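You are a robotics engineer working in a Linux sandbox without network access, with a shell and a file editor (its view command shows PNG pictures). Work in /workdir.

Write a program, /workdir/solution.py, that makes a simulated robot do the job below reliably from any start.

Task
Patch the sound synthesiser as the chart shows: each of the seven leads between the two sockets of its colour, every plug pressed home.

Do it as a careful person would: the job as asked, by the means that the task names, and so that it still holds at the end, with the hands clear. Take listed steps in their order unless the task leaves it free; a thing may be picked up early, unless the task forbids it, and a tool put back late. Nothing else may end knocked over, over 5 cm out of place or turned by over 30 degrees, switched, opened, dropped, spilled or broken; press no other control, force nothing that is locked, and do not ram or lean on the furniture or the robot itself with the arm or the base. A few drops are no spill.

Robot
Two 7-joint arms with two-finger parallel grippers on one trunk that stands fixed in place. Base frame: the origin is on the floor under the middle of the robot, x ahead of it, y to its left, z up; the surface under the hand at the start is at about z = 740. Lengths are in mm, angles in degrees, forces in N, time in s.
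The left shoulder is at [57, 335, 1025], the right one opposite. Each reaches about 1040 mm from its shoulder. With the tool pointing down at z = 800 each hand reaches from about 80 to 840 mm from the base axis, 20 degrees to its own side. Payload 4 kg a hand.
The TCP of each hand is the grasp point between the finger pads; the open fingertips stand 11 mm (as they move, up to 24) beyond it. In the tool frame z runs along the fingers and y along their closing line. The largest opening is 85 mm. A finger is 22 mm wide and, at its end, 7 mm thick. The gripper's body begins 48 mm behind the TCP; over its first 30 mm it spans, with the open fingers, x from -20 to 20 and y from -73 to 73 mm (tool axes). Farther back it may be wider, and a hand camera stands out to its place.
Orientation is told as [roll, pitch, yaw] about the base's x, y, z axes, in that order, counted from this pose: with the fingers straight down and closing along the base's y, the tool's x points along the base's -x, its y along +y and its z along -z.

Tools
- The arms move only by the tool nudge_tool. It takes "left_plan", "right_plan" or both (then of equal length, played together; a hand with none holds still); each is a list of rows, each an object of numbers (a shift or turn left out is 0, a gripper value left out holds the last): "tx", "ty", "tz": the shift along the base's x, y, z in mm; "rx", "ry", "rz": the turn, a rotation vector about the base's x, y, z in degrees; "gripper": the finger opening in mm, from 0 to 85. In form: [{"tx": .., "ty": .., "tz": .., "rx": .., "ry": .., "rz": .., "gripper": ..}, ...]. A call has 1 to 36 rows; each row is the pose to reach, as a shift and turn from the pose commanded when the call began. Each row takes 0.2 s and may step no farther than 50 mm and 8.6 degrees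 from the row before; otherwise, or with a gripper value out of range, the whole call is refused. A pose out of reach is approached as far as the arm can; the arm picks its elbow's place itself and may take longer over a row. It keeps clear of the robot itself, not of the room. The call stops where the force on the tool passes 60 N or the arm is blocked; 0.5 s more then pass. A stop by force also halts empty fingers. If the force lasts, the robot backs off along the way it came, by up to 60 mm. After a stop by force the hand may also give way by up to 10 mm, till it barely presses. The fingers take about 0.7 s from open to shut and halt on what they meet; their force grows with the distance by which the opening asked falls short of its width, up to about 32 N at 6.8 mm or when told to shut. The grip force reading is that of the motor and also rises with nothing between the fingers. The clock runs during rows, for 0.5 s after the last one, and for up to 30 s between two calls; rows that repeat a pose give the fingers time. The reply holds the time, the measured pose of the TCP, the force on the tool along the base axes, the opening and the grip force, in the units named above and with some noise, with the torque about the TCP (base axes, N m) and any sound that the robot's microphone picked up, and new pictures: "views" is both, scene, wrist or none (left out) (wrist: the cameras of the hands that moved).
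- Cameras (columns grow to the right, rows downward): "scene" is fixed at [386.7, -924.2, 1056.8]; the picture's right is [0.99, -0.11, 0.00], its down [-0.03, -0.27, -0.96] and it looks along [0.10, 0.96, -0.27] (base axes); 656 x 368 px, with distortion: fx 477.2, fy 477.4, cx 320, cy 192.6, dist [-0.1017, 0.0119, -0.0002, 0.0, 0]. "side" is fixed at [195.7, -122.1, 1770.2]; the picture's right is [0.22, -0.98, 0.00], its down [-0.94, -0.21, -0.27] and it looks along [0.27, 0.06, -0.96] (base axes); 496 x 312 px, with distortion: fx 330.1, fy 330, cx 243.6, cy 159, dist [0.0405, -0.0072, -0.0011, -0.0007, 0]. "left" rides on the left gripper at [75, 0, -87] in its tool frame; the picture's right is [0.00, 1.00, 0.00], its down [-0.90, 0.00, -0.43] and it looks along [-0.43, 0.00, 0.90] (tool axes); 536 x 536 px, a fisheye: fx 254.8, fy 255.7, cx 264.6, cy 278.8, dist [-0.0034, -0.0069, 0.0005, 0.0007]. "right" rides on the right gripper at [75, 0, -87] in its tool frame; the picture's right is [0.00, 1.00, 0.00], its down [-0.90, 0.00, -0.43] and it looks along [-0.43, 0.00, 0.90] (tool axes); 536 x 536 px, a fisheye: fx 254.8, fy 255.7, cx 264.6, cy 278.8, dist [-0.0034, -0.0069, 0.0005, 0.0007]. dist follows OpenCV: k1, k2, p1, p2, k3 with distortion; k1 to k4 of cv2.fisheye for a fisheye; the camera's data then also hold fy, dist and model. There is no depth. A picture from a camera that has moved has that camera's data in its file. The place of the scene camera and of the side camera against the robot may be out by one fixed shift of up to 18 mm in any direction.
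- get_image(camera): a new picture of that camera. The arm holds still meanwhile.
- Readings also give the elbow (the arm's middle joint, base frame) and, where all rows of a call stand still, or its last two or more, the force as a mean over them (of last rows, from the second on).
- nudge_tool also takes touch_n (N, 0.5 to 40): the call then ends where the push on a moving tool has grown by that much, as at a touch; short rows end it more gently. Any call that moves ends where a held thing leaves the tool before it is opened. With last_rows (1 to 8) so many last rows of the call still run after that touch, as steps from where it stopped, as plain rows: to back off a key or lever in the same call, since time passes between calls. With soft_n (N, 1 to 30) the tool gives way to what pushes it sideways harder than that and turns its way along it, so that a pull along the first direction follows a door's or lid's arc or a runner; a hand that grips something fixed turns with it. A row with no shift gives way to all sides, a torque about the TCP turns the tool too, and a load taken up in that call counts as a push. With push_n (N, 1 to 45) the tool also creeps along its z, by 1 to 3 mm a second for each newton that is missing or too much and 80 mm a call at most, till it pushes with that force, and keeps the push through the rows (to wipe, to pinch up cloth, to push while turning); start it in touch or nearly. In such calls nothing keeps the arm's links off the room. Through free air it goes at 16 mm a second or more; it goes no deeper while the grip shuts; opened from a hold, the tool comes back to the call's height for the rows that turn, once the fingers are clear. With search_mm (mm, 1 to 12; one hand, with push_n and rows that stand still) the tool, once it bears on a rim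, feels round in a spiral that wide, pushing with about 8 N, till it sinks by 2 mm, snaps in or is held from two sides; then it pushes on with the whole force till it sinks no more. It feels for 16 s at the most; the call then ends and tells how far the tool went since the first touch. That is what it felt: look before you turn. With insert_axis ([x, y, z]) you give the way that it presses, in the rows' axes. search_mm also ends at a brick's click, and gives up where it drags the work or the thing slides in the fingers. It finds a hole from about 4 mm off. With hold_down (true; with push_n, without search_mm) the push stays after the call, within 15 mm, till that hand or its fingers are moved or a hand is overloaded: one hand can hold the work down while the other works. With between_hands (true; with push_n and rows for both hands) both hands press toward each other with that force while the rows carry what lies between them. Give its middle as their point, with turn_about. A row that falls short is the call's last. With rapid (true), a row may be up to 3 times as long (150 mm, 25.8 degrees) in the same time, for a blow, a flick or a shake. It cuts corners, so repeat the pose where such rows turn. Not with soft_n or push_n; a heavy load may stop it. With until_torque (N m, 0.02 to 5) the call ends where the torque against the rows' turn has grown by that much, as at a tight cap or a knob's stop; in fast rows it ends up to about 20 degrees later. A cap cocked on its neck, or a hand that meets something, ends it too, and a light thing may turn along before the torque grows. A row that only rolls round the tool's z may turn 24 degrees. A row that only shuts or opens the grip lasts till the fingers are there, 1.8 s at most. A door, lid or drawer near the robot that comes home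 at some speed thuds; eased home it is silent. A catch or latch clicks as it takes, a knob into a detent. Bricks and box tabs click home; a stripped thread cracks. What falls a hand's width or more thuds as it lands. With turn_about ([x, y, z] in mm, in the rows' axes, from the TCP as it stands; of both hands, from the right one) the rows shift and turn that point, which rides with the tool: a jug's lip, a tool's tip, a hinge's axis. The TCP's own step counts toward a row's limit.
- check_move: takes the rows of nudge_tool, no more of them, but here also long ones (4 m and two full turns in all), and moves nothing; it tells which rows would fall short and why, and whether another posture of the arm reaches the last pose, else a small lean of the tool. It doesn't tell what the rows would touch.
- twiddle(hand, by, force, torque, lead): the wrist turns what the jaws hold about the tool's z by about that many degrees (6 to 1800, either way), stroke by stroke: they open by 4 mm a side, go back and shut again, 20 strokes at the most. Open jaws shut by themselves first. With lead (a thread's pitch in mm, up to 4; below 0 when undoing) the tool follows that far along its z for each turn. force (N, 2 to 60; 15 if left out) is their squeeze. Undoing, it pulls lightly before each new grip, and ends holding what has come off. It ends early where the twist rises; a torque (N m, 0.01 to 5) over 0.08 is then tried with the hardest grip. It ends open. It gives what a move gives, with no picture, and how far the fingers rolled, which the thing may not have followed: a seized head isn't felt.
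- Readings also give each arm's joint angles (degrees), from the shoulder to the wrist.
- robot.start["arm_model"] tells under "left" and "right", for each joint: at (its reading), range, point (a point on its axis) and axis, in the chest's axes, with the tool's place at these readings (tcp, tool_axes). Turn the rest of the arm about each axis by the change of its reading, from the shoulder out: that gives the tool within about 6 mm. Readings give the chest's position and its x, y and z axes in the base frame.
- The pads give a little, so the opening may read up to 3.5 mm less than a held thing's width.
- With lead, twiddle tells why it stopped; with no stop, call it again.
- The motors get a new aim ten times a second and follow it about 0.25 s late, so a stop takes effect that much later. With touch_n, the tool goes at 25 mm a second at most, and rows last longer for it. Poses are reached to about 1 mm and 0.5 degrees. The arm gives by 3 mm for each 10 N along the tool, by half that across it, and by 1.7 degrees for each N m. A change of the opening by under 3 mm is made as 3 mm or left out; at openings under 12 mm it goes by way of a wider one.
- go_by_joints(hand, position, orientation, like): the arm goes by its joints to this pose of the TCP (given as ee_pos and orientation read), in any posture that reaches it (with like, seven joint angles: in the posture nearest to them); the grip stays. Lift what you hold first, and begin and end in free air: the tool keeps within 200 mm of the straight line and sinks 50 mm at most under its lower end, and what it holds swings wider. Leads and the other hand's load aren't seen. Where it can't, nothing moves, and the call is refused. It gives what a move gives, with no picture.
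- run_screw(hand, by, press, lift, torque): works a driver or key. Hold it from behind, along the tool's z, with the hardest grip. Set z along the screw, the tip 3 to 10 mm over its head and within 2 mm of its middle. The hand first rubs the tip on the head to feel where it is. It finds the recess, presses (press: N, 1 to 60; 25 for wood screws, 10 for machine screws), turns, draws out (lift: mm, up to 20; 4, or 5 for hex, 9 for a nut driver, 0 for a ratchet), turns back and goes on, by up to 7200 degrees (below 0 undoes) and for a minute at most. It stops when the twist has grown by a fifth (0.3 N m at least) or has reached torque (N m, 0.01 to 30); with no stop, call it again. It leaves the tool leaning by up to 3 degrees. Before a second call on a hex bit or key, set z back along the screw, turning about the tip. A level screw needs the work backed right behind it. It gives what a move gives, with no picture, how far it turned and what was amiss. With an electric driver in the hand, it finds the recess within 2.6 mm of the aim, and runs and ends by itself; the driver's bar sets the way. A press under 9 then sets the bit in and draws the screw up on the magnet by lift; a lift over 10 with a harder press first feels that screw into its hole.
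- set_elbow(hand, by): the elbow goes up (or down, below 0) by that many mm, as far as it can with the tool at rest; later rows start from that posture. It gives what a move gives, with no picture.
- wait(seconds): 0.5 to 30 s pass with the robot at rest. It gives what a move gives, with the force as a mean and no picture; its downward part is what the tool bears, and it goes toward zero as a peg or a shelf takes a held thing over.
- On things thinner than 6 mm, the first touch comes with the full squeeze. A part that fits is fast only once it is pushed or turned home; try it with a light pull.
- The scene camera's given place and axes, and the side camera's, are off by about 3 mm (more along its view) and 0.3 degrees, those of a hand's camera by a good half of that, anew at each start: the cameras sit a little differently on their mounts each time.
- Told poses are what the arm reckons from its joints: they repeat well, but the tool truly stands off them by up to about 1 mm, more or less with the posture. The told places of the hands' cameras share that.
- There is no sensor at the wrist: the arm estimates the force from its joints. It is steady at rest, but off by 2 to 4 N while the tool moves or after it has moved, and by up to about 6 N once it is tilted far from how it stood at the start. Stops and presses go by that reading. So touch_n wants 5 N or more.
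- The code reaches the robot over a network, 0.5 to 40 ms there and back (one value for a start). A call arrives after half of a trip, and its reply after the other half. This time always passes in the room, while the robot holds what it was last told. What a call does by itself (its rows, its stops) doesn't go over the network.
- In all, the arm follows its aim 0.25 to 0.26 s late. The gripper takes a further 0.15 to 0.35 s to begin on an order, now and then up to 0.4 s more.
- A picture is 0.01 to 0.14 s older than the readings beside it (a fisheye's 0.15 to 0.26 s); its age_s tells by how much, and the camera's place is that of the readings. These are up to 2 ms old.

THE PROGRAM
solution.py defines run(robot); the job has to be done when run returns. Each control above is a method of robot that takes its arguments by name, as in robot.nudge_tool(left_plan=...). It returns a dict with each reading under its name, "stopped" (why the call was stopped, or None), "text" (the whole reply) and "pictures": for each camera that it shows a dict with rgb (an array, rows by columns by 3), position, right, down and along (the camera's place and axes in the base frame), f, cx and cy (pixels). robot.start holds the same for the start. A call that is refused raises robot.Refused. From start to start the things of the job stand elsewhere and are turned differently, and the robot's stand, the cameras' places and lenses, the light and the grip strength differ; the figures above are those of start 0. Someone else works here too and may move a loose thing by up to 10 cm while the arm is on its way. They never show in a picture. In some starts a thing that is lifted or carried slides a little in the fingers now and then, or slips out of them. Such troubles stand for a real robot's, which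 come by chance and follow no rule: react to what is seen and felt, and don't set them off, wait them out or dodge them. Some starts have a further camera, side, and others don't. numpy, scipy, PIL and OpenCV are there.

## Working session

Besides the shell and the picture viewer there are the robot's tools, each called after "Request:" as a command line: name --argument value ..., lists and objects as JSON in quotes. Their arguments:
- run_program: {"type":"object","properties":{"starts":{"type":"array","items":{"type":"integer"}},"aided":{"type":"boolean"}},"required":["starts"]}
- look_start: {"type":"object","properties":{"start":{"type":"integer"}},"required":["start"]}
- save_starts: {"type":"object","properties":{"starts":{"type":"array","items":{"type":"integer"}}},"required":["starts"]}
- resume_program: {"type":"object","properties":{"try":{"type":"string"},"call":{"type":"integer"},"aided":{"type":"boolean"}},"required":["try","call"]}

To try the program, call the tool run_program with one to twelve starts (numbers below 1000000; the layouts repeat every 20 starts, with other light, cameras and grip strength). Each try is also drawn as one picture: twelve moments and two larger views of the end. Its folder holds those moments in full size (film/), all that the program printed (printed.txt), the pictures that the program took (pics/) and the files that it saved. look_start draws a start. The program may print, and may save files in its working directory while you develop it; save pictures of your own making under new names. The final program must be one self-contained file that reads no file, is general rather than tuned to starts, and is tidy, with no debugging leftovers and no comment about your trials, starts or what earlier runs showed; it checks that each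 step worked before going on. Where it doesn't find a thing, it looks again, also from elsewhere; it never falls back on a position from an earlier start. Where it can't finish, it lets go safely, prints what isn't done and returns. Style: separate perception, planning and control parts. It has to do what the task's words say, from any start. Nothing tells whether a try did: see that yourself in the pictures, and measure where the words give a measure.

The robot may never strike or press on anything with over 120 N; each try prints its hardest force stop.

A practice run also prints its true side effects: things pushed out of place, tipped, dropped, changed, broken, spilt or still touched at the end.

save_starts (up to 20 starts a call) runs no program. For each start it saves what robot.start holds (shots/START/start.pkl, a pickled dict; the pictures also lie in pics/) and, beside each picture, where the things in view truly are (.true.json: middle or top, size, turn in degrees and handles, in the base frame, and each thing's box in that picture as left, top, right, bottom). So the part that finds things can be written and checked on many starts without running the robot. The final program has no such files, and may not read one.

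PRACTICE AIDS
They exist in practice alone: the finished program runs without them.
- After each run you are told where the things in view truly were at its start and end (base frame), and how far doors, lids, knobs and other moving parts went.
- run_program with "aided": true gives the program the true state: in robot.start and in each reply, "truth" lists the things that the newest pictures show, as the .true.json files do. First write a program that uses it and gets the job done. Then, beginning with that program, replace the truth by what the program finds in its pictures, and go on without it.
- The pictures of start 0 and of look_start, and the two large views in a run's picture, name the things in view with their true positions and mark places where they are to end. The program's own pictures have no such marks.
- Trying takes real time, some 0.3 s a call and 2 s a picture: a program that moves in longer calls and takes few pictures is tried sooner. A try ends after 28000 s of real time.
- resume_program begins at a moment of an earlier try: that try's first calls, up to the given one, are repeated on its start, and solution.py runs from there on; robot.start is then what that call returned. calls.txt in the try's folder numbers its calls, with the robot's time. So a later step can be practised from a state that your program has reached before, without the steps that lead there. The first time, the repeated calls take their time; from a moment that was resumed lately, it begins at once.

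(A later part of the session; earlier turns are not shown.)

```bash
cd /workdir && cat src/f_plan.py src/g_control.py
```

```text
# ======================================================================================
# Planning
# ======================================================================================

GRIP_SLANT = 35.0
UPRIGHT_GRIP = Plug(np.array([9.35, 0.0, 32.5]),
                    np.array([np.sin(np.radians(GRIP_SLANT)), 0.0, np.cos(np.radians(GRIP_SLANT))]))
WIDE, HANDOVER_OPENING, SOCKET_OPENING, TABLE_OPENING = 85.0, 44.0, 26.0, 21.0
SAFE_Z, HANG_Z, CARRY_Z, LIFT_Z = 900.0, 875.0, 885.0, 1170.0
HAND_GAP, HOME_HEIGHT = 45.0, 1.8


def _gripper_cloud():
    """Points on the outside of the nearly shut gripper and its wrist, in the tool's frame."""
    boxes = [((-11, 11), (14, 21), (24, 8, -6)), ((-14, 14), (20, 41), (-20,)), ((-20, 0, 20), (30, 64), (-48, -78)),
             ((65, 95), (0, 24), (-80, -118)), ((-55,), (0, 35), (-85, -125))]
    points = [(x, side * y, z) for xs, ys, zs in boxes for x in xs for y in ys for z in zs for side in (-1, 1)]
    points += [52.0 * heading(degrees) + z * Z for degrees in range(0, 360, 45) for z in (-130, -190, -250, -310)]
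    return np.unique(np.array(points, float), axis=0)


GRIPPER_CLOUD = _gripper_cloud()


def box_distance(frame, low, high, points):
    """Distance from each point to a box in a frame; below 0 inside it."""
    local = frame.local(points)
    outside = np.maximum(np.asarray(low) - local, local - np.asarray(high))
    return np.linalg.norm(np.maximum(outside, 0.0), axis=-1) + np.minimum(outside.max(axis=-1), 0.0)


@dataclass
class Room:
    """What is known of the things on the table."""
    panel: Pose = None
    chart: Pose = None
    lying: dict = field(default_factory=dict)
    seated: dict = field(default_factory=dict)

    @property
    def table_z(self):
        return self.panel.p[2] - PANEL_HEIGHT

    def socket(self, socket):
        return self.panel.world(socket_place(socket))

    def clearance(self, pose, ignore=None):
        """How far a gripper at this pose stays from the case, the chart and the seated plugs."""
        points = pose.world(GRIPPER_CLOUD)
        gaps = [box_distance(self.panel, (CASE_FRONT, -CASE_HALF_WIDTH, -PANEL_HEIGHT),
                             (CASE_BACK, CASE_HALF_WIDTH, 2.0), points).min()]
        if self.chart:
            gaps.append(box_distance(self.chart, (-CHART_HALF_WIDTH, 0.0, -150.0),
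                                     (CHART_HALF_WIDTH, CHART_LENGTH, 4.0), points).min())
        for socket in self.seated.keys() - {ignore}:
            place = socket_place(socket)
            gaps.append(box_distance(self.panel, place - (5, 5, 0), place + (5, 5, 55), points).min())
        return float(min(gaps))


class Reach:
    """An arm's joints: where it can put its tool, and in which posture."""

    NEAREST = 275.0
    USUAL = np.radians([-30.0, 40.0, -70.0, 90.0, 40.0, 75.0, 120.0])

    def __init__(self, hand, model, chest):
        self.hand, self.side = hand, SIDE[hand]
        self.zero, self.limits = np.radians(model["at"]), np.radians(model["range"])
        self.points, self.axes = np.array(model["point"], float) + chest, unit(model["axis"])
        self.tool = Pose(np.array(model["tcp"], float) + chest, np.array(model["tool_axes"], float).T)
        self.shoulder, elbow, wrist = self.points[[1, 3, 5]]
        self.upper, self.fore = np.linalg.norm(elbow - self.shoulder), np.linalg.norm(wrist - elbow)
        self.wrist = -np.linalg.norm(wrist - self.tool.p) * Z

    def excess(self, pose):
        """How far the wrist of a pose lies out of reach; below 0 within it."""
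        distance = np.linalg.norm(pose.world(self.wrist) - self.shoulder)
        return max(distance - (self.upper + self.fore - 14.0), self.NEAREST - distance)

    def leaned(self, pose, most=40.0):
        """The pose, leaned about the fingertips just enough to come within reach."""
        pivot = pose.world(FINGER_TIP * Z)
        axis = np.cross(Z, self.shoulder - pivot)
        for degrees in sorted(np.arange(-most, most + 1.0, 2.0), key=abs):
            leaning = placing(FINGER_TIP * Z, pivot, turn(axis, degrees) @ pose.R)
            if self.excess(leaning) <= 0.0:
                return leaning
        return pose

    def pushed_out(self, pose):
        """The pose, moved ahead as far as it takes to unfold the arm."""
        while np.linalg.norm(pose.world(self.wrist) - self.shoulder) < self.NEAREST:
            pose = pose.shifted(5.0 * X)
        return pose

    def _chain(self, joints):
        link, points, axes = Pose(np.zeros(3), np.eye(3)), [], []
        for point, axis, R in zip(self.points, self.axes, Rotation.from_rotvec(self.axes * (joints - self.zero)[:, None]).as_matrix()):
            points.append(link.world(point))
            axes.append(link.R @ axis)
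            link = Pose(link.world(point - R @ point), link.R @ R)
        return Pose(link.world(self.tool.p), link.R @ self.tool.R), np.array(points), np.array(axes)

    def _solve(self, joints, pose, elbow=None):
        """Joints for a pose by the least motion, as the robot's own control has it, and the error left."""
        for _ in range(40):
            tool, points, axes = self._chain(joints)
            error = np.r_[(pose.p - tool.p) / 300.0, Rotation.from_matrix(pose.R @ tool.R.T).as_rotvec()]
            slopes = np.r_[np.cross(axes, tool.p - points).T / 300.0, axes.T]
            left = np.linalg.norm(error)
            if elbow is not None:
                error = np.r_[error, (elbow - points[3]) / 600.0]
                slopes = np.r_[slopes, (np.cross(axes, points[3] - points) * (np.arange(7) < 3)[:, None]).T / 600.0]
            if np.linalg.norm(error) < (0.003 if elbow is None else 0.02):
                break
            error *= min(1.0, 0.3 / np.linalg.norm(error))
            for _ in range(2):
                step = np.linalg.solve(slopes.T @ slopes + 0.001 * np.eye(7), slopes.T @ error)
                slopes = slopes * ((joints + step > self.limits[:, 0]) & (joints + step < self.limits[:, 1]))
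            joints = np.clip(joints + step, *self.limits.T)
        return joints, left

    def posture(self, pose, swivel):
        """Joints for a pose with the elbow swung out to the arm's own side by so many degrees."""
        line = pose.world(self.wrist) - self.shoulder
        distance = np.linalg.norm(line)
        along = min((self.upper ** 2 - self.fore ** 2 + distance ** 2) / (2 * distance), self.upper)
        outward = turn(line, -self.side * swivel) @ unit(np.cross(np.cross(line, Z), line))
        joints = self.USUAL.copy()
        joints[6] -= np.radians(self.side * tool_yaw(self.hand, pose.R))
        return self._solve(joints, pose, self.shoulder + along * unit(line) + np.sqrt(self.upper ** 2 - along ** 2) * outward)

    def better_posture(self, joints, poses):
        """A posture at the first pose that follows the others more easily than this one, if that is called for."""
        ease = self._ease(joints, poses)
        if ease > 6.0:
            return None
        postures = [self.posture(poses[0], swivel)[0] for swivel in (45.0, 30.0, 60.0, 75.0)]
        eases = [min(self._ease(posture, poses), 15.0) for posture in postures]
        return postures[int(np.argmax(eases))] if max(eases) > ease + 4.0 else None

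    def _ease(self, joints, poses):
        """How many degrees a posture has to spare, at the worst, as the tool follows these poses."""
        worst = np.inf
        for pose in poses:
            joints, error = self._solve(joints, pose)
            q = np.degrees(joints)
            worst = min(worst, q[1] - 8.0, 150.0 - abs(q[0]), 160.0 - abs(q[2]), q[4] + 25.0, q[5] - 8.0,
                        122.0 - q[5], q[6] + 110.0, 30.0 - 1500.0 * error)
        return worst


def tool_yaw(hand, R):
    """The tool's yaw, within the turn that the hand's last joint can follow."""
    return SIDE[hand] * ((SIDE[hand] * (bearing(R[:, 1]) - 90.0) + 110.0) % 360.0 - 110.0)


def between(hand, start, end, share):
    """A pose on the way between two, yawing the way round that the wrist allows."""
    first, last = tool_yaw(hand, start.R), tool_yaw(hand, end.R)
    level = Pose(start.p, turn(Z, -first) @ start.R).blend(Pose(end.p, turn(Z, -last) @ end.R), share)
    return Pose(level.p, turn(Z, first + share * (last - first)) @ level.R)


def patch_order(patch):
    """The colours in an order that fills each column from the back, away from the hand."""
    left, order = dict(patch), []

    def hindered(colour):
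        return sum(column == other_column and row > other_row for column, row in left[colour]
                   for other, sockets in left.items() if other != colour for other_column, other_row in sockets)

    while left:
        order.append(min(left, key=hindered))
        del left[order[-1]]
    return order


def park_pose(hand, busy=np.zeros(3)):
    """Where an idle hand waits, well to its own side of the place at which the other is busy."""
    return Pose(np.array([430.0, SIDE[hand] * max(300.0, SIDE[hand] * busy[1] + 260.0), 980.0]), attitude(0.0, -10.0))


def survey_poses(room, hand):
    """Poses from which the hand's camera looks down on its half of the table."""
    side, middle = SIDE[hand], room.panel.p
    places = [(-10.0, 290.0, 200.0), (-80.0, 110.0, 190.0), (110.0, 330.0, 230.0), (-90.0, 400.0, 220.0)]
    return [Pose(middle + (x, side * y, z), TOOL_DOWN) for x, y, z in places]


def chart_view(room, hand, attempt):
    side = SIDE[hand]
    return Pose(room.panel.world((-40.0 - 20.0 * attempt, side * 50.0 * attempt, 290.0 + 10.0 * attempt)),
                attitude(bearing(room.panel.R[:, 0]) - side * 8.0 * attempt, -40.0))


@dataclass
class Pick:
    hand: str
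    plug: Plug
    pose: Pose
    merit: float


def table_grasps(room, reach, hand, plug):
    """Grasps from above on a lying plug's barrel, with their merits."""
    side = SIDE[hand]
    for half_turn in (0.0, 180.0):
        yaw = (side * bearing(plug.axis) + half_turn + 35.0) % 360.0 - 35.0
        if yaw > 215.0:
            continue
        pose = placing((FINGER_TIP - 4.0) * Z, plug.at(14.0), attitude(side * yaw, 0.0))
        pose = reach.leaned(pose, most=20.0)
        tips = pose.world([(x, y, FINGER_TIP) for x in (-11.0, 11.0) for y in (-12.0, 12.0)])
        pose = pose.shifted((room.table_z + 1.0 - tips[:, 2].min()) * Z)
        room_to_spare = min(room.clearance(pose.backed(back)) for back in (0.0, 40.0, 80.0))
        if reach.excess(pose) <= 2.0 and room_to_spare > 2.0:
            backwards = plug.axis @ pose.R[:, 0] < 0.0
            yield pose, (min(room_to_spare, 20.0) - 0.6 * angle_between(pose.R[:, 2], -Z) - 0.02 * abs(yaw - 60.0)
                         - 20.0 * backwards)


def choose_pick(room, reaches, plugs, penalties, hands=HANDS, turned_like=None):
    """The best grasp on any of these plugs; None if there is none."""
    picks = [Pick(hand, plug, pose, merit - penalty - 0.1 * max(0.0, -SIDE[hand] * plug.middle[1] + 40.0))
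             for plug, penalty in zip(plugs, penalties) for hand in hands
             for pose, merit in table_grasps(room, reaches[hand], hand, plug)
             if turned_like is None or pose.gap(turned_like)[1] < 25.0]
    return max(picks, key=lambda choice: choice.merit, default=None)


def look_down_pose(room, reach, hand, grasp):
    """A pose that has the camera over a grasp's plug and its neighbours."""
    for ahead in (45.0, 20.0, 0.0, -30.0):
        pose = reach.leaned(grasp.backed(130.0).shifted(ahead * heading(tool_yaw(hand, grasp.R))))
        if room.clearance(pose) > 25.0:
            break
    return pose


def lifting_poses(room, reach, start):
    """Poses that lift a lead straight up till it hangs free, drawing in where the arm's reach ends."""
    poses = []
    for z in (start.p[2] + 110.0, 1010.0, LIFT_Z):
        pose = Pose(np.r_[start.p[:2], z], start.R)
        while reach.excess(reach.leaned(pose, 24.0)) > 0.0 and pose.p[0] > 450.0:
            pose = pose.shifted(-10.0 * X)
        poses.append(reach.leaned(pose))
    return poses


def laying_poses(room, reach, grip):
    """Poses that lay a hanging lead out straight on the table, beside the synthesiser's front corner."""
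    yaw = bearing(room.panel.R[:, 0])
    near, far = (room.panel.world((x, reach.side * 265.0, -PANEL_HEIGHT)) for x in (-110.0, 70.0))
    return [reach.leaned(placing(grip.middle, place, attitude(yaw, 0.0)))
            for place in (far + 400.0 * Z, far + 330.0 * Z, (near + far) / 2 + 230.0 * Z, near + 30.0 * Z)]


def is_home(height):
    return height is not None and height < HOME_HEIGHT


def on_barrel(width):
    """Whether fingers that shut to this width have a plug's barrel between them."""
    return 9.5 < width < 12.8


def moved_along_sight(grip, camera, tool, depth):
    """A held plug, moved along the camera's line of sight so far that its tip is that much higher."""
    sight = unit(grip.tip - camera)
    return Plug(grip.shoulder + sight * np.clip(depth / (tool.R @ sight)[2], -5.0, 5.0), grip.axis)


def upright(grip, shoulder, yaw):
    """The tool pose that has a held plug's shoulder at a place, with its pin straight down."""
    return placing(grip.shoulder, shoulder, attitude(yaw, -float(np.clip(grip_slant(grip), 15.0, 50.0))))


def fit_to_insert(grip):
    """Whether a plug held like this can go home before the pads meet the panel, and is held firmly."""
    corner = np.array([FINGER_HALF_WIDTH, 0.0, FINGER_TIP])
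    barrel = np.array([grip.at(behind) for behind in np.arange(0.5, BARREL, 1.0)])
    in_pads = ((np.abs(barrel[:, 0]) < FINGER_HALF_WIDTH) & (barrel[:, 2] < FINGER_TIP)).sum()
    return 22.0 < grip_slant(grip) < 48.0 and (grip.shoulder - corner) @ grip.axis > 2.0 and in_pads >= 8


def hang_spot(room, receiver):
    """Where a free plug should hang for a hand, so that bare table lies behind it in the pictures."""
    return np.array([np.clip(room.panel.p[0] - 90.0, 400.0, 480.0),
                     np.clip(room.panel.p[1] - SIDE[receiver] * 170.0, -290.0, 290.0), HANG_Z])


def hang_pose(holder, grip, spot):
    """The holder's pose that lets the middle of the lead's free plug hang at a spot."""
    R = attitude(-SIDE[holder] * 50.0, -15.0)
    cord = -R @ grip.axis
    hanging = 35.0 * unit(cord * [1.0, 1.0, 0.0]) - (CORD_LENGTH + 5.0 - 45.0 * ((1.0 + cord[2]) / 2) ** 3) * Z
    return placing(grip.at(BARREL + RELIEF), spot + (BARREL / 2 + RELIEF) * Z - hanging, R)


def release_pose(reach, grip, spot, holder):
    """Where a hand lets go of a plug that is to hang at a spot: the cord nearly straight, for it keeps its bends."""
    for pitch, swing in itertools.product((58.0, 48.0, 38.0), (45.0, 58.0, 70.0)):
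        R = attitude(-reach.side * swing, -float(np.clip(grip_slant(grip), 20.0, pitch)))
        cord = -R @ grip.axis
        slack = 22.0 + 50.0 * ((1.0 - cord[2]) / 2)
        pose = placing(grip.middle, spot - 35.0 * cord * [1.0, 1.0, 0.0] + slack * Z, R)
        if reach.excess(pose) < -5.0:
            break
    while hand_gap(pose, holder) < HAND_GAP + 15.0:
        pose = pose.shifted((0.0, reach.side * 10.0, 1.0))
    return pose


def side_look(receiver, middle, attempt):
    """A pose for the first look at a hanging plug, well off the way the hand will come."""
    way = heading(-SIDE[receiver] * (78.0 - 7.0 * attempt))
    return upright(UPRIGHT_GRIP, middle - (100.0 + 15.0 * attempt) * way + (38.0 + 20.0 * attempt) * Z, -SIDE[receiver] * 58.0)


def front_look(receiver, middle, attempt):
    """A pose for the second look at a hanging plug, from where the hand will come."""
    yaw = -SIDE[receiver] * (24.0 - 8.0 * attempt)
    return upright(UPRIGHT_GRIP, middle - (72.0 + 10.0 * attempt) * heading(yaw) + (32.0 + 15.0 * attempt) * Z, yaw)


def air_grasp(reach, plug, holder):
    """The tool pose that takes a hanging plug nearly in the upright grip, clear of the holder's pose.

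    The hand comes from where the plug doesn't lean towards it, for a more upright hand pushes the cord aside.
    """
    def grasp(swing, roll_share):
        yaw = -reach.side * swing
        roll = np.degrees(np.arctan2(plug.axis @ heading(yaw + 90.0), -plug.axis[2]))
        followed = roll_share * np.clip(roll, -25.0, 25.0)
        R = turn(heading(yaw), followed) @ attitude(yaw, -GRIP_SLANT)
        lean = grip_slant(plug.seen_from(Pose(plug.middle, R))) - GRIP_SLANT
        pitched = np.clip(lean, -30.0, max(lean - 11.0, -1.0))
        pose = placing(UPRIGHT_GRIP.middle, plug.middle, R @ turn(Y, pitched))
        return pose, (0.5 * abs(roll - followed) + 0.1 * abs(followed) + 0.6 * abs(lean - pitched) + 3.0 * max(pitched, 0.0)
                      + 0.05 * abs(swing - 36.0) + max(HAND_GAP - hand_gap(pose, holder), 0.0) + max(reach.excess(pose), 0.0))

    options = itertools.product(np.arange(-6.0, 79.0, 6.0), (1.0, 0.5, 0.0))
    return min((grasp(*option) for option in options), key=lambda choice: choice[1])[0]


def socket_yaw(room, reach, grip, socket):
    """The yaw from which a hand reaches a socket and best keeps off the plugs around it."""
    yaws = bearing(room.panel.R[:, 0]) - reach.side * np.arange(-36.0, 37.0, 6.0)

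    def merit(yaw):
        pose = upright(grip, room.socket(socket), yaw)
        return (min(room.clearance(pose.shifted(20.0 * Z), socket), 12.0) - 0.1 * abs(yaw + reach.side * 18.0)
                - 0.3 * max(reach.excess(pose), 0.0))

    return max(yaws, key=merit)


def waiting_pose(room, reach, grip, socket, yaw):
    """Where a hand holds its plug while the other, at this yaw, works at a socket."""
    away = np.clip(-reach.side * yaw + 45.0, 25.0, 70.0)
    place = room.socket(socket) + (-10.0, reach.side * 185.0, 0.0)
    return reach.pushed_out(upright(grip, np.r_[place[:2], CARRY_Z], -reach.side * away))


def inspection_pose(room, hand):
    yaw = bearing(room.panel.R[:, 0]) - SIDE[hand] * 20.0
    return Pose(room.panel.world((-60.0, SIDE[hand] * 105.0, 150.0)), attitude(yaw, -22.0))


def _way_round(room, reach, hand, start, end):
    """Three poses to pass through between two others, over the seated plugs and clear of the chart."""
    def lifted(pose):
        return pose if pose.p[2] >= SAFE_Z else reach.leaned(pose.shifted((SAFE_Z - pose.p[2]) * Z))

    if np.linalg.norm((end.p - start.p)[:2]) < 15.0:
        return start, between(hand, start, end, 0.5), end
    wanted = min(15.0, room.clearance(lifted(start)) - 2.0, room.clearance(lifted(end)) - 2.0)
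    stops = [lifted(start), lifted(end)]
    for back in (0.0, 60.0, 120.0, 180.0):
        corner = between(hand, *stops, 0.5)
        corner = Pose(np.array([corner.p[0] - back, corner.p[1], corner.p[2]]), corner.R)
        way = [between(hand, a, b, share) for a, b in ((stops[0], corner), (corner, stops[1])) for share in (0.2, 0.4, 0.6, 0.8, 1.0)]
        if min(room.clearance(pose) for pose in way) >= wanted:
            break
    return stops[0], corner, stops[1]


def hand_gap(left, right):
    return float(np.linalg.norm(left.world(GRIPPER_CLOUD)[:, None] - right.world(GRIPPER_CLOUD), axis=2).min())


def _stretched(legs, grips):
    """The legs, spread sideways so that a cord between the hands doesn't slacken and hook on a gripper."""
    def chord(poses):
        left, right = (poses[hand].world(grips[hand].at(BARREL + RELIEF + 25.0)) for hand in HANDS)
        return left - right

    def spread(poses):
        x, y, z = chord(poses)
        lacking = np.sqrt(least ** 2 - x ** 2 - z ** 2) - y if np.linalg.norm((x, y, z)) < least - 1.0 else 0.0
        return {hand: pose.shifted(SIDE[hand] * lacking / 2 * Y) for hand, pose in poses.items()}

    least = min(205.0, max(np.linalg.norm(chord(legs[0])), np.linalg.norm(chord(legs[-1]))))
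    return legs[:1] + [spread(poses) for poses in legs[1:-1]] + legs[-1:]


def route(room, reaches, starts, ends, grips):
    """Legs that take the hands to their ends, clear of the room and of each other."""
    def passing(shares):
        return [{hand: between(hand, a[hand], b[hand], share) for hand in HANDS} for a, b in (legs[:2], legs[1:]) for share in shares]

    ways = {hand: _way_round(room, reaches[hand], hand, starts[hand], ends[hand]) if hand in ends else (starts[hand],) * 3
            for hand in HANDS}
    legs = [{hand: ways[hand][k] for hand in HANDS} for k in range(3)]
    wanted = min(60.0, hand_gap(**legs[0]) - 2.0, hand_gap(**legs[2]) - 2.0)
    if min(hand_gap(**poses) for poses in passing((0.25, 0.5, 0.75, 1.0))) < wanted:
        spread = max(0.0, 215.0 - (legs[1]["left"].p[1] - legs[1]["right"].p[1])) / len(ends)
        legs[1] = {hand: pose.shifted(SIDE[hand] * spread * Y * (hand in ends)) for hand, pose in legs[1].items()}
    if len(grips) == len(ends) == 2:
        legs = _stretched(legs[:1] + passing((0.3, 0.65, 1.0)), grips)
    return [{hand: leg[hand] for hand in ends} for leg in legs] + [ends]


def eased(steps, ramp=6):
    """Steps along the same way that gather and lose speed over about one swing of a hanging lead."""
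    places = np.convolve(np.ones(len(steps) - 1), np.ones(ramp) / ramp).cumsum() if len(steps) > 1 else [0.0]
    indices = [min(int(place), max(len(steps) - 2, 0)) for place in places]
    return [{hand: between(hand, pose, steps[min(k + 1, len(steps) - 1)][hand], place - k) for hand, pose in steps[k].items()}
            for k, place in zip(indices, places)]


# ======================================================================================
# Control
# ======================================================================================

ROW_MM, ROW_DEGREES, MOST_ROWS = 46.0, 8.0, 34
ARM_GIVE = 0.45


class Setback(Exception):
    """A step didn't work; the job takes stock and goes on from there."""


class Missed(Setback):
    """The fingers shut where a plug should have been, and there was none."""


class Arms:
    """Both arms with their grippers and cameras."""

    def __init__(self, robot):
        self.robot, self.state = robot, robot.start
        self.mounts = dict.fromkeys(HANDS, CAMERA_IN_TOOL)

    def pose(self, hand):
        turned = Rotation.from_euler("xyz", self.state[hand + "_orientation"], degrees=True).as_matrix()
        return Pose(np.array(self.state[hand + "_ee_pos"], float), turned @ TOOL_DOWN)

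    def poses(self):
        return {hand: self.pose(hand) for hand in HANDS}

    def joints(self, hand):
        return np.radians(self.state[hand + "_joint angles"])

    def width(self, hand):
        return float(self.state[hand + "_width"])

    def lift_force(self, hand):
        return float(self.state[hand + "_contact_force"][2])

    def view(self, hand, picture):
        return View(picture, self.pose(hand), self.width(hand), self.mounts[hand])

    def look(self, hand):
        return self.view(hand, self.robot.get_image(camera=hand)["pictures"][hand])

    def wait(self, seconds):
        self.state = self.robot.wait(seconds=seconds)

    def _nudge(self, plans, **options):
        try:
            self.state = self.robot.nudge_tool(**{hand + "_plan": rows for hand, rows in plans.items()}, **options)
        except self.robot.Refused as refusal:
            raise Setback(f"a move was refused: {refusal}") from refusal
        return self.state

    def _rows(self, hand, poses, opening):
        start, rows = self.pose(hand), []
        for pose in poses:
            spin = Rotation.from_matrix(pose.R @ start.R.T).as_rotvec(degrees=True)
            rows.append(dict(zip(("tx", "ty", "tz", "rx", "ry", "rz"), map(float, np.r_[pose.p - start.p, spin]))))
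            if opening is not None:
                rows[-1]["gripper"] = opening
        return rows

    def steps(self, legs, step=ROW_MM):
        """The poses of the moving hands, row by row."""
        now = {hand: self.pose(hand) for hand in HANDS if any(hand in leg for leg in legs)}
        steps = []
        for leg in legs:
            goal, size = {**now, **leg}, 0.0
            for hand in now:
                way = [between(hand, now[hand], goal[hand], share) for share in np.linspace(0.0, 1.0, 5)]
                distance, angle = np.max([a.gap(b) for a, b in zip(way, way[1:])], axis=0)
                size = max(size, 4 * distance / step, 4 * angle / ROW_DEGREES)
            count = int(np.ceil(size - 1e-6))
            steps += [{hand: between(hand, now[hand], goal[hand], (k + 1) / count) for hand in now} for k in range(count)]
            now = goal
        return steps or [now]

    def move(self, legs, openings=None, step=ROW_MM, rest=0, touch=None, gently=False):
        """Take the hands through the legs' poses. Gives whether a touch ended the move."""
        steps = self.steps(legs, step)
        if gently:
            steps = eased([{hand: self.pose(hand) for hand in steps[0]}] + steps)
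        steps += steps[-1:] * rest
        options = {} if touch is None else {"touch_n": touch}
        while steps:
            starts = self.poses()
            batch = list(itertools.takewhile(lambda poses: all(starts[hand].gap(pose)[1] < 165.0 for hand, pose in poses.items()),
                                             steps[:MOST_ROWS]))
            steps = steps[len(batch):]
            reply = self._nudge({hand: self._rows(hand, [poses[hand] for poses in batch], (openings or {}).get(hand))
                                 for hand in batch[0]}, **options)
            if reply["stopped"] and touch is not None:
                return True
            if reply["stopped"]:
                raise Setback(reply["stopped"])
            for hand, pose in batch[-1].items():
                distance, angle = self.pose(hand).gap(pose)
                if touch is None and (distance > 20.0 or angle > 5.0):
                    raise Setback(f"the {hand} hand fell short by {distance:.0f} mm and {angle:.0f} degrees")
        return False

    def take_posture(self, hand, joints):
        """Bring the arm into another posture for the pose that it has."""
        try:
            self.state = self.robot.go_by_joints(hand=hand, position=self.state[hand + "_ee_pos"],
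                                                 orientation=self.state[hand + "_orientation"], like=np.degrees(joints).tolist())
        except self.robot.Refused as refusal:
            print(f"The {hand} arm keeps its posture: {refusal}")

    def settle(self, hand, pose, tolerance=0.5):
        """Bring a hand to a nearby pose as closely as the arm allows."""
        for _ in range(3):
            self.move([{hand: pose}], step=12.0)
            if np.linalg.norm((self.pose(hand).p - pose.p)[:2]) < tolerance:
                break

    def grip(self, hand, opening):
        self._nudge({hand: [{"gripper": opening}]})
        return self.width(hand)

    def press(self, hand, force, search=None):
        """Push straight down, then take the load off again. Gives the pose reached and whether it snapped."""
        options = {"search_mm": search} if search else {}
        reply = self._nudge({hand: [{}] * (3 if search else 10)}, push_n=force, insert_axis=[0.0, 0.0, -1.0], **options)
        reached, snapped = self.pose(hand), "snap" in str(reply.get("heard"))
        if self.lift_force(hand) > 6.0:
            self._nudge({hand: [{"tz": ARM_GIVE * self.lift_force(hand)}]})
        return reached, snapped
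```

```bash
cd /workdir && cat src/h_job.py
```

```text
# ======================================================================================
# The job
# ======================================================================================

MOST_STEPS, ROUNDS = 16, 3
ENTERED, STILL, PUSHED_ASIDE = 5.0, 0.7, 2.3


class Job:
    """Takes stock of hands and sockets, and does the next thing that a lead needs."""

    def __init__(self, robot):
        self.arms, self.room = Arms(robot), Room()
        chest = np.array(robot.start["chest position"], float)
        self.reaches = {hand: Reach(hand, robot.start["arm_model"][hand], chest) for hand in HANDS}
        self.patch, self.colour = {}, None
        self.grips = {}  # the plug in each holding hand, in the tool's frame; the older grip first
        self.makeshift = set()  # hands whose grip won't do for a socket

    def go(self, ends, then=(), **options):
        """Take the hands to their ends through free air, in postures that can follow the way."""
        arms = self.arms
        legs = route(self.room, self.reaches, arms.poses(), ends, self.grips) + list(then)
        steps = arms.steps(legs)[len(arms.steps(legs[:1])) - 1:]
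        for hand in ends:
            posture = self.reaches[hand].better_posture(arms.joints(hand), [step[hand] for step in steps])
            if posture is not None:
                arms.move(legs[:1])
                arms.take_posture(hand, posture)
        arms.move(legs, **options)

    # ---- Looking round ----

    def find_synthesiser(self):
        arms = self.arms
        pictures = {hand: arms.robot.start["pictures"][hand] for hand in HANDS}
        for hand in HANDS:
            arms.mounts[hand] = camera_mount([arms.view(hand, pictures[hand])])
        views = [arms.view(hand, pictures[hand]) for hand in HANDS]
        for x in (480.0, 600.0, 400.0, None):
            panel, quality = max((find_panel(view, (520.0, -50.0), 220.0, np.arange(-40.0, 41.0, 2.5)) for view in views),
                                 key=lambda fit: fit[1])
            if quality > 0.6:
                self.room.panel = panel
                return
            if x is not None:
                arms.move([{hand: Pose(np.array([x, SIDE[hand] * 150.0, 1040.0]), TOOL_DOWN) for hand in HANDS}], rest=1)
                views = [arms.look(hand) for hand in HANDS]
        raise Setback("the synthesiser wasn't found")

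    def panel_in(self, view):
        """The panel as a view has it; the room follows if the synthesiser has been moved."""
        known = self.room.panel
        panel, quality = fit_panel(view, known)
        if quality < 0.6:
            panel, quality = find_panel(view, known.p, 120.0, bearing(known.R[:, 0]) + np.arange(-20.0, 21.0, 2.5))
        if quality < 0.6:
            raise Setback("the panel isn't to be seen")
        if known.gap(panel)[0] > 4.0 or known.gap(panel)[1] > 1.5:
            self.room.panel = panel_pose(panel.p[0], panel.p[1], known.p[2], bearing(panel.R[:, 0]))
        return panel

    def study_chart(self):
        for attempt in range(5):
            hand = HANDS[attempt % 2]
            self.go({hand: chart_view(self.room, hand, attempt), OTHER[hand]: park_pose(OTHER[hand], self.room.panel.p)}, rest=1)
            view = self.arms.look(hand)
            chart = find_chart(view, self.room.panel)
            patch = read_chart(view, chart)
            if patch:
                self.room.chart, self.patch = chart, patch
                return
        raise Setback("the chart couldn't be read")

    def survey(self, colours):
        """Look over the table, from more places if need be, till these leads are found."""
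        room = self.room
        room.lying.update({colour: [] for colour in colours})
        for poses in zip(*[survey_poses(room, hand) for hand in HANDS]):
            self.go({hand: self.reaches[hand].leaned(pose) for hand, pose in zip(HANDS, poses)},
                    openings=dict.fromkeys(HANDS, WIDE), rest=1)
            views = [self.arms.look(hand) for hand in HANDS]
            with contextlib.suppress(Setback):
                self.panel_in(min(views, key=lambda view: np.linalg.norm(view.position - room.panel.p)))
            for view in views:
                for colour in colours:
                    found = lying_plugs(view, colour, view.position, 320.0)[:2]
                    if sum(plug.score for plug in found) > sum(plug.score for plug in room.lying[colour]):
                        room.lying[colour] = found
            if all(room.lying[colour] for colour in colours):
                return

    # ---- Taking plugs ----

    def close_on(self, hand, plug):
        """Shut the fingers on a plug, or open them again and report that it isn't there."""
        opening = self.arms.width(hand)
        width = self.arms.grip(hand, 0.0)
        if not on_barrel(width):
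            self.arms.grip(hand, opening)
            self.arms.move([{hand: self.arms.pose(hand).backed(70.0)}])
            raise (Missed if width < BARREL_RADIUS else Setback)(f"the {hand} fingers shut to {width:.1f} mm, not on a plug")
        held = plug.seen_from(self.arms.pose(hand))
        self.grips[hand] = Plug(held.shoulder * [1.0, 0.0, 1.0], unit(held.axis * [1.0, 0.0, 1.0]))

    def forget_grip(self, hand):
        del self.grips[hand]
        self.makeshift.discard(hand)

    def let_go(self, hand, opening, back):
        self.arms.grip(hand, opening)
        self.forget_grip(hand)
        self.arms.move([{hand: self.arms.pose(hand).backed(back)}], step=25.0, rest=1)

    def pick_up(self):
        """Take one of a lying lead's plugs from above and lift the lead off the table."""
        arms, room, colour = self.arms, self.room, self.colour
        if not room.lying.get(colour):
            self.survey([colour])
        plugs = room.lying.pop(colour)
        choice = choose_pick(room, self.reaches, plugs, [0.0] * len(plugs))
        if not choice:
            raise Setback("no plug of the lead lies within reach")
        hand, reach = choice.hand, self.reaches[choice.hand]
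        self.go({hand: look_down_pose(room, reach, hand, choice.pose), OTHER[hand]: park_pose(OTHER[hand], choice.pose.p)},
                openings={hand: WIDE}, rest=1)
        view = arms.look(hand)
        plugs = lying_plugs(view, colour, choice.plug.middle, 170.0)[:2]
        choice = choose_pick(room, self.reaches, plugs, [200.0 * clutter_beside(view, colour, plug) for plug in plugs], [hand])
        if not choice:
            raise Setback("the lead isn't where it was")
        self.go({hand: reach.leaned(choice.pose.backed(SAFE_Z - choice.pose.p[2]))}, [{hand: choice.pose.backed(40.0)}],
                openings={hand: TABLE_OPENING}, rest=1)
        plugs = lying_plugs(arms.look(hand), colour, choice.plug.middle, 16.0, GLIMPSE_MATCH)[:1]
        choice = choose_pick(room, self.reaches, plugs, [0.0], [hand], arms.pose(hand))
        if not choice:
            raise Setback("the plug isn't where it was")
        arms.move([{hand: choice.pose.backed(13.0)}], step=15.0)
        arms.move([{hand: choice.pose}], step=3.0, touch=9.0)
        if arms.pose(hand).p[2] > choice.pose.p[2] + 4.0:
            arms.move([{hand: choice.pose.backed(60.0)}])
            raise Setback("the fingers came down on something")
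        self.close_on(hand, choice.plug)
        arms.move([{hand: pose} for pose in lifting_poses(room, reach, choice.pose)], step=34.0)

    def present(self, holder):
        """Let the lead hang from one hand; the other lets go of any plug. Gives where the free plug should hang."""
        receiver = OTHER[holder]
        spot = hang_spot(self.room, receiver)
        ends = {holder: hang_pose(holder, self.grips[holder], spot)}
        if receiver in self.grips:
            self.go({**ends, receiver: release_pose(self.reaches[receiver], self.grips[receiver], spot, ends[holder])})
            self.let_go(receiver, WIDE, 60.0)
        self.go({**ends, receiver: side_look(receiver, spot, 0)}, openings={receiver: WIDE}, rest=8, gently=True)
        return spot

    def watch(self, hand, spot):
        """A view of the plug that hangs near a spot, taken once it has stopped swinging, and that plug."""
        misses = 0
        for _ in range(12):
            earlier = self.arms.look(hand)
            self.arms.wait(0.5)
            view = self.arms.look(hand)
            plug = hanging_plug([view], self.colour, spot)
            if plug and swing([earlier, view], self.colour, plug) < STILL:
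                break
            misses += plug is None
            if misses == 2:
                break
            self.arms.wait(2.0)
        return view, plug

    def find_hanging(self, hand, spot):
        """The hanging plug, from a look at its side and one from the front; None if it isn't found."""
        for attempt in range(3):
            if attempt:
                self.arms.move([{hand: front_look(hand, spot, 4)}, {hand: side_look(hand, spot, attempt)}], rest=1)
            aside, plug = self.watch(hand, spot)
            if plug:
                self.arms.move([{hand: front_look(hand, plug.middle, attempt)}], rest=1)
                plug = hanging_plug([aside, self.watch(hand, spot)[0]], self.colour, spot)
            if plug:
                return plug
        return None

    def hand_over(self, holder):
        """Let the other hand take the plug that hangs from this one."""
        arms, receiver = self.arms, OTHER[holder]
        plug = self.find_hanging(receiver, self.present(holder))
        if not plug:
            self.put_down()
            raise Setback("no plug was found hanging from the lead")
        grasp = air_grasp(self.reaches[receiver], plug, arms.pose(holder))
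        arms.move([{receiver: grasp.backed(55.0)}, {receiver: grasp}], openings={receiver: HANDOVER_OPENING}, step=18.0)
        self.close_on(receiver, plug)
        found = held_plug(arms.look(receiver), self.colour, self.grips[receiver])
        if found.score < HELD_MATCH or np.linalg.norm(found.shoulder - self.grips[receiver].shoulder) > PUSHED_ASIDE:
            self.let_go(receiver, HANDOVER_OPENING, 60.0)
            raise Setback("the plug moved as it was taken")

    def put_down(self):
        """Let go of the lead: on the table beside the synthesiser, unless it is plugged in at one end."""
        for hand in list(self.grips)[::-1]:
            if len(self.grips) == 1 and not self.filled():
                above, *down = laying_poses(self.room, self.reaches[hand], self.grips[hand])
                self.go({hand: above, OTHER[hand]: park_pose(OTHER[hand])}, [{hand: pose} for pose in down])
            self.let_go(hand, HANDOVER_OPENING, 80.0)

    # ---- At the sockets ----

    def aside(self, hand, socket, yaw):
        """Where a hand waits while the other works at a socket."""
        if hand in self.grips:
            return {hand: waiting_pose(self.room, self.reaches[hand], self.grips[hand], socket, yaw)}
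        return {hand: park_pose(hand, self.room.socket(socket))}

    def aim(self, hand, socket):
        """Look past the held plug at its socket. Gives the socket's place as this hand's camera has it."""
        view = self.arms.look(hand)
        panel = self.panel_in(view)
        grip = held_plug(view, self.colour, self.grips[hand])
        if grip.score < HELD_MATCH or not fit_to_insert(grip):
            self.makeshift.add(hand)
            raise Setback("the plug has shifted in the fingers")
        self.grips[hand] = grip
        return panel.world(socket_place(socket))

    def enter(self, hand, socket, yaw):
        """Feel the pin into its socket. A pin that lands on the panel shows where the tip truly is."""
        arms = self.arms
        for attempts_left in (3, 2, 1, 0):
            mouth = self.aim(hand, socket)
            grip = self.grips[hand]
            level = upright(grip, mouth + PIN * Z, yaw)
            arms.settle(hand, level.shifted(4.0 * Z))
            arms.move([{hand: arms.pose(hand).shifted(-15.3 * Z)}], step=1.7, touch=10.0)
            tool = arms.pose(hand)
            depth = level.p[2] - tool.p[2]
            if depth > ENTERED:
                return True
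            if attempts_left:
                self.grips[hand] = moved_along_sight(grip, arms.mounts[hand], tool, depth)
                arms.move([{hand: tool.shifted(7.0 * Z)}], rest=1)
        return tool.p[2] - arms.press(hand, 18.0, search=5.0)[0].p[2] > ENTERED and on_barrel(arms.width(hand))

    def plug_in(self, hand, socket):
        """Put the plug that a hand holds into a socket and press it home."""
        arms, room = self.arms, self.room
        yaw = socket_yaw(room, self.reaches[hand], self.grips[hand], socket)
        hover = upright(self.grips[hand], room.socket(socket) + (PIN + 7.0) * Z, yaw)
        self.go({hand: hover, **self.aside(OTHER[hand], socket, yaw)}, rest=1)
        if not self.enter(hand, socket, yaw):
            self.makeshift.add(hand)
            arms.move([{hand: hover}])
            raise Setback("the pin didn't go into its socket")
        room.seated[socket] = self.colour
        snapped = arms.press(hand, 22.0)[1]
        self.let_go(hand, SOCKET_OPENING, 50.0)
        self.see_home(hand, socket, snapped)

    def see_home(self, hand, socket, pressed):
        """From just behind a socket: check that its plug is home, or take it afresh and press it again."""
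        height = self.plug_height(hand, socket)
        if pressed and is_home(height):
            return
        for force in (23.0, 26.0, 30.0):
            self.take_standing(hand, socket, height)
            self.arms.press(hand, force)
            self.let_go(hand, SOCKET_OPENING, 50.0)
            height = self.plug_height(hand, socket)
            if height is None or is_home(height):
                return
        raise Setback("a plug doesn't go home")

    def plug_height(self, hand, socket):
        view = self.arms.look(hand)
        return standing_plug(view, self.room.seated[socket], self.panel_in(view), socket)

    def face_socket(self, hand, socket):
        """Bring an empty hand to just behind the plug in a socket."""
        yaw = socket_yaw(self.room, self.reaches[hand], UPRIGHT_GRIP, socket)
        grasp = upright(UPRIGHT_GRIP, self.room.socket(socket), yaw)
        self.go({hand: grasp.backed(100.0), **self.aside(OTHER[hand], socket, yaw)}, [{hand: grasp.backed(50.0)}],
                openings={hand: SOCKET_OPENING}, rest=1)

    def take_standing(self, hand, socket, height):
        """Take the plug in a socket; the socket counts as empty if the fingers find none."""
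        plug = Plug(self.room.socket(socket) + (2.0 if height is None else height) * Z, -Z)
        grasp = upright(UPRIGHT_GRIP, plug.shoulder, tool_yaw(hand, self.arms.pose(hand).R))
        self.arms.move([{hand: grasp.backed(20.0)}], step=15.0)
        self.arms.move([{hand: grasp}], step=4.0, touch=12.0)
        try:
            self.close_on(hand, plug)
        except Missed:
            del self.room.seated[socket]
            raise

    def unplug(self, hand, socket):
        """Pull a plug out again, so that the lead can be taken afresh."""
        self.face_socket(hand, socket)
        self.take_standing(hand, socket, self.plug_height(hand, socket))
        del self.room.seated[socket]
        pose = self.arms.pose(hand)
        self.arms.move([{hand: pose.shifted(30.0 * Z)}], step=8.0)
        way = [pose.shifted(80.0 * Z)] if len(self.grips) == 2 else lifting_poses(self.room, self.reaches[hand], pose)
        self.arms.move([{hand: pose} for pose in way], step=25.0)

    # ---- Lead by lead ----

    def take_stock(self):
        """Note plugs that have slipped out of the fingers, or so far that only the cord is held."""
        for hand in list(self.grips):
            if self.arms.width(hand) < 2.0:
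                self.forget_grip(hand)
            elif not on_barrel(self.arms.width(hand)):
                self.makeshift.add(hand)

    def sockets(self):
        """The lead's socket for each hand."""
        return dict(zip(HANDS, sorted(self.patch[self.colour])))

    def filled(self):
        """The hands whose socket has the lead's plug in it."""
        return [hand for hand, socket in self.sockets().items() if socket in self.room.seated]

    def next_step(self):
        """Do the one thing that the lead needs next."""
        self.take_stock()
        sockets, filled, holders = self.sockets(), self.filled(), list(self.grips)
        ready = [hand for hand in holders if hand not in self.makeshift and fit_to_insert(self.grips[hand])]
        if len(ready) + len(filled) == 2:
            hand = min(ready, key=lambda holder: sockets[holder][1])  # the back row first: its cord then stays ahead
            self.plug_in(hand, sockets[hand])
        elif filled:
            self.unplug(OTHER[holders[0]] if holders else filled[0], sockets[filled[0]])
        elif holders:
            self.hand_over((ready or holders)[0])
        else:
            self.pick_up()

    def patched(self, colour):
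        return all(socket in self.room.seated for socket in self.patch[colour])

    def patch_lead(self, colour):
        self.colour = colour
        for _ in range(MOST_STEPS):
            if self.patched(colour):
                return
            try:
                self.next_step()
            except Setback as setback:
                print(f"{colour} lead: {setback}")
        self.take_stock()
        self.put_down()

    def inspect(self):
        """Look at every plug again. Gives whether all are still in and home."""
        room = self.room
        self.go({hand: inspection_pose(room, hand) for hand in HANDS}, openings=dict.fromkeys(HANDS, WIDE), rest=1)
        views = [(view, self.panel_in(view)) for view in map(self.arms.look, HANDS)]
        all_home = True
        for socket, colour in list(room.seated.items()):
            if not any(is_home(standing_plug(view, colour, panel, socket)) for view, panel in views):
                hand = "left" if socket_place(socket)[1] > 0 else "right"
                try:
                    self.face_socket(hand, socket)
                    self.see_home(hand, socket, True)
                except Setback as setback:
                    print(f"{colour} lead: {setback}")
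                    all_home = False
        return all_home

    def do(self):
        self.find_synthesiser()
        self.study_chart()
        self.survey(list(self.patch))
        for _ in range(ROUNDS):
            for colour in patch_order(self.patch):
                self.patch_lead(colour)
            if self.inspect() and all(map(self.patched, self.patch)):
                return

    def finish(self):
        if self.room.panel:
            self.take_stock()
            self.put_down()
            self.go({hand: park_pose(hand) for hand in HANDS})


def run(robot):
    job = Job(robot)
    for stage in (job.do, job.finish):
        try:
            stage()
        except Setback as setback:
            print(f"Stopped: {setback}")
    missing = [colour for colour in TINTS if colour not in job.patch or not job.patched(colour)]
    print("Not patched: " + ", ".join(missing) if missing else "All seven leads are patched.")
```

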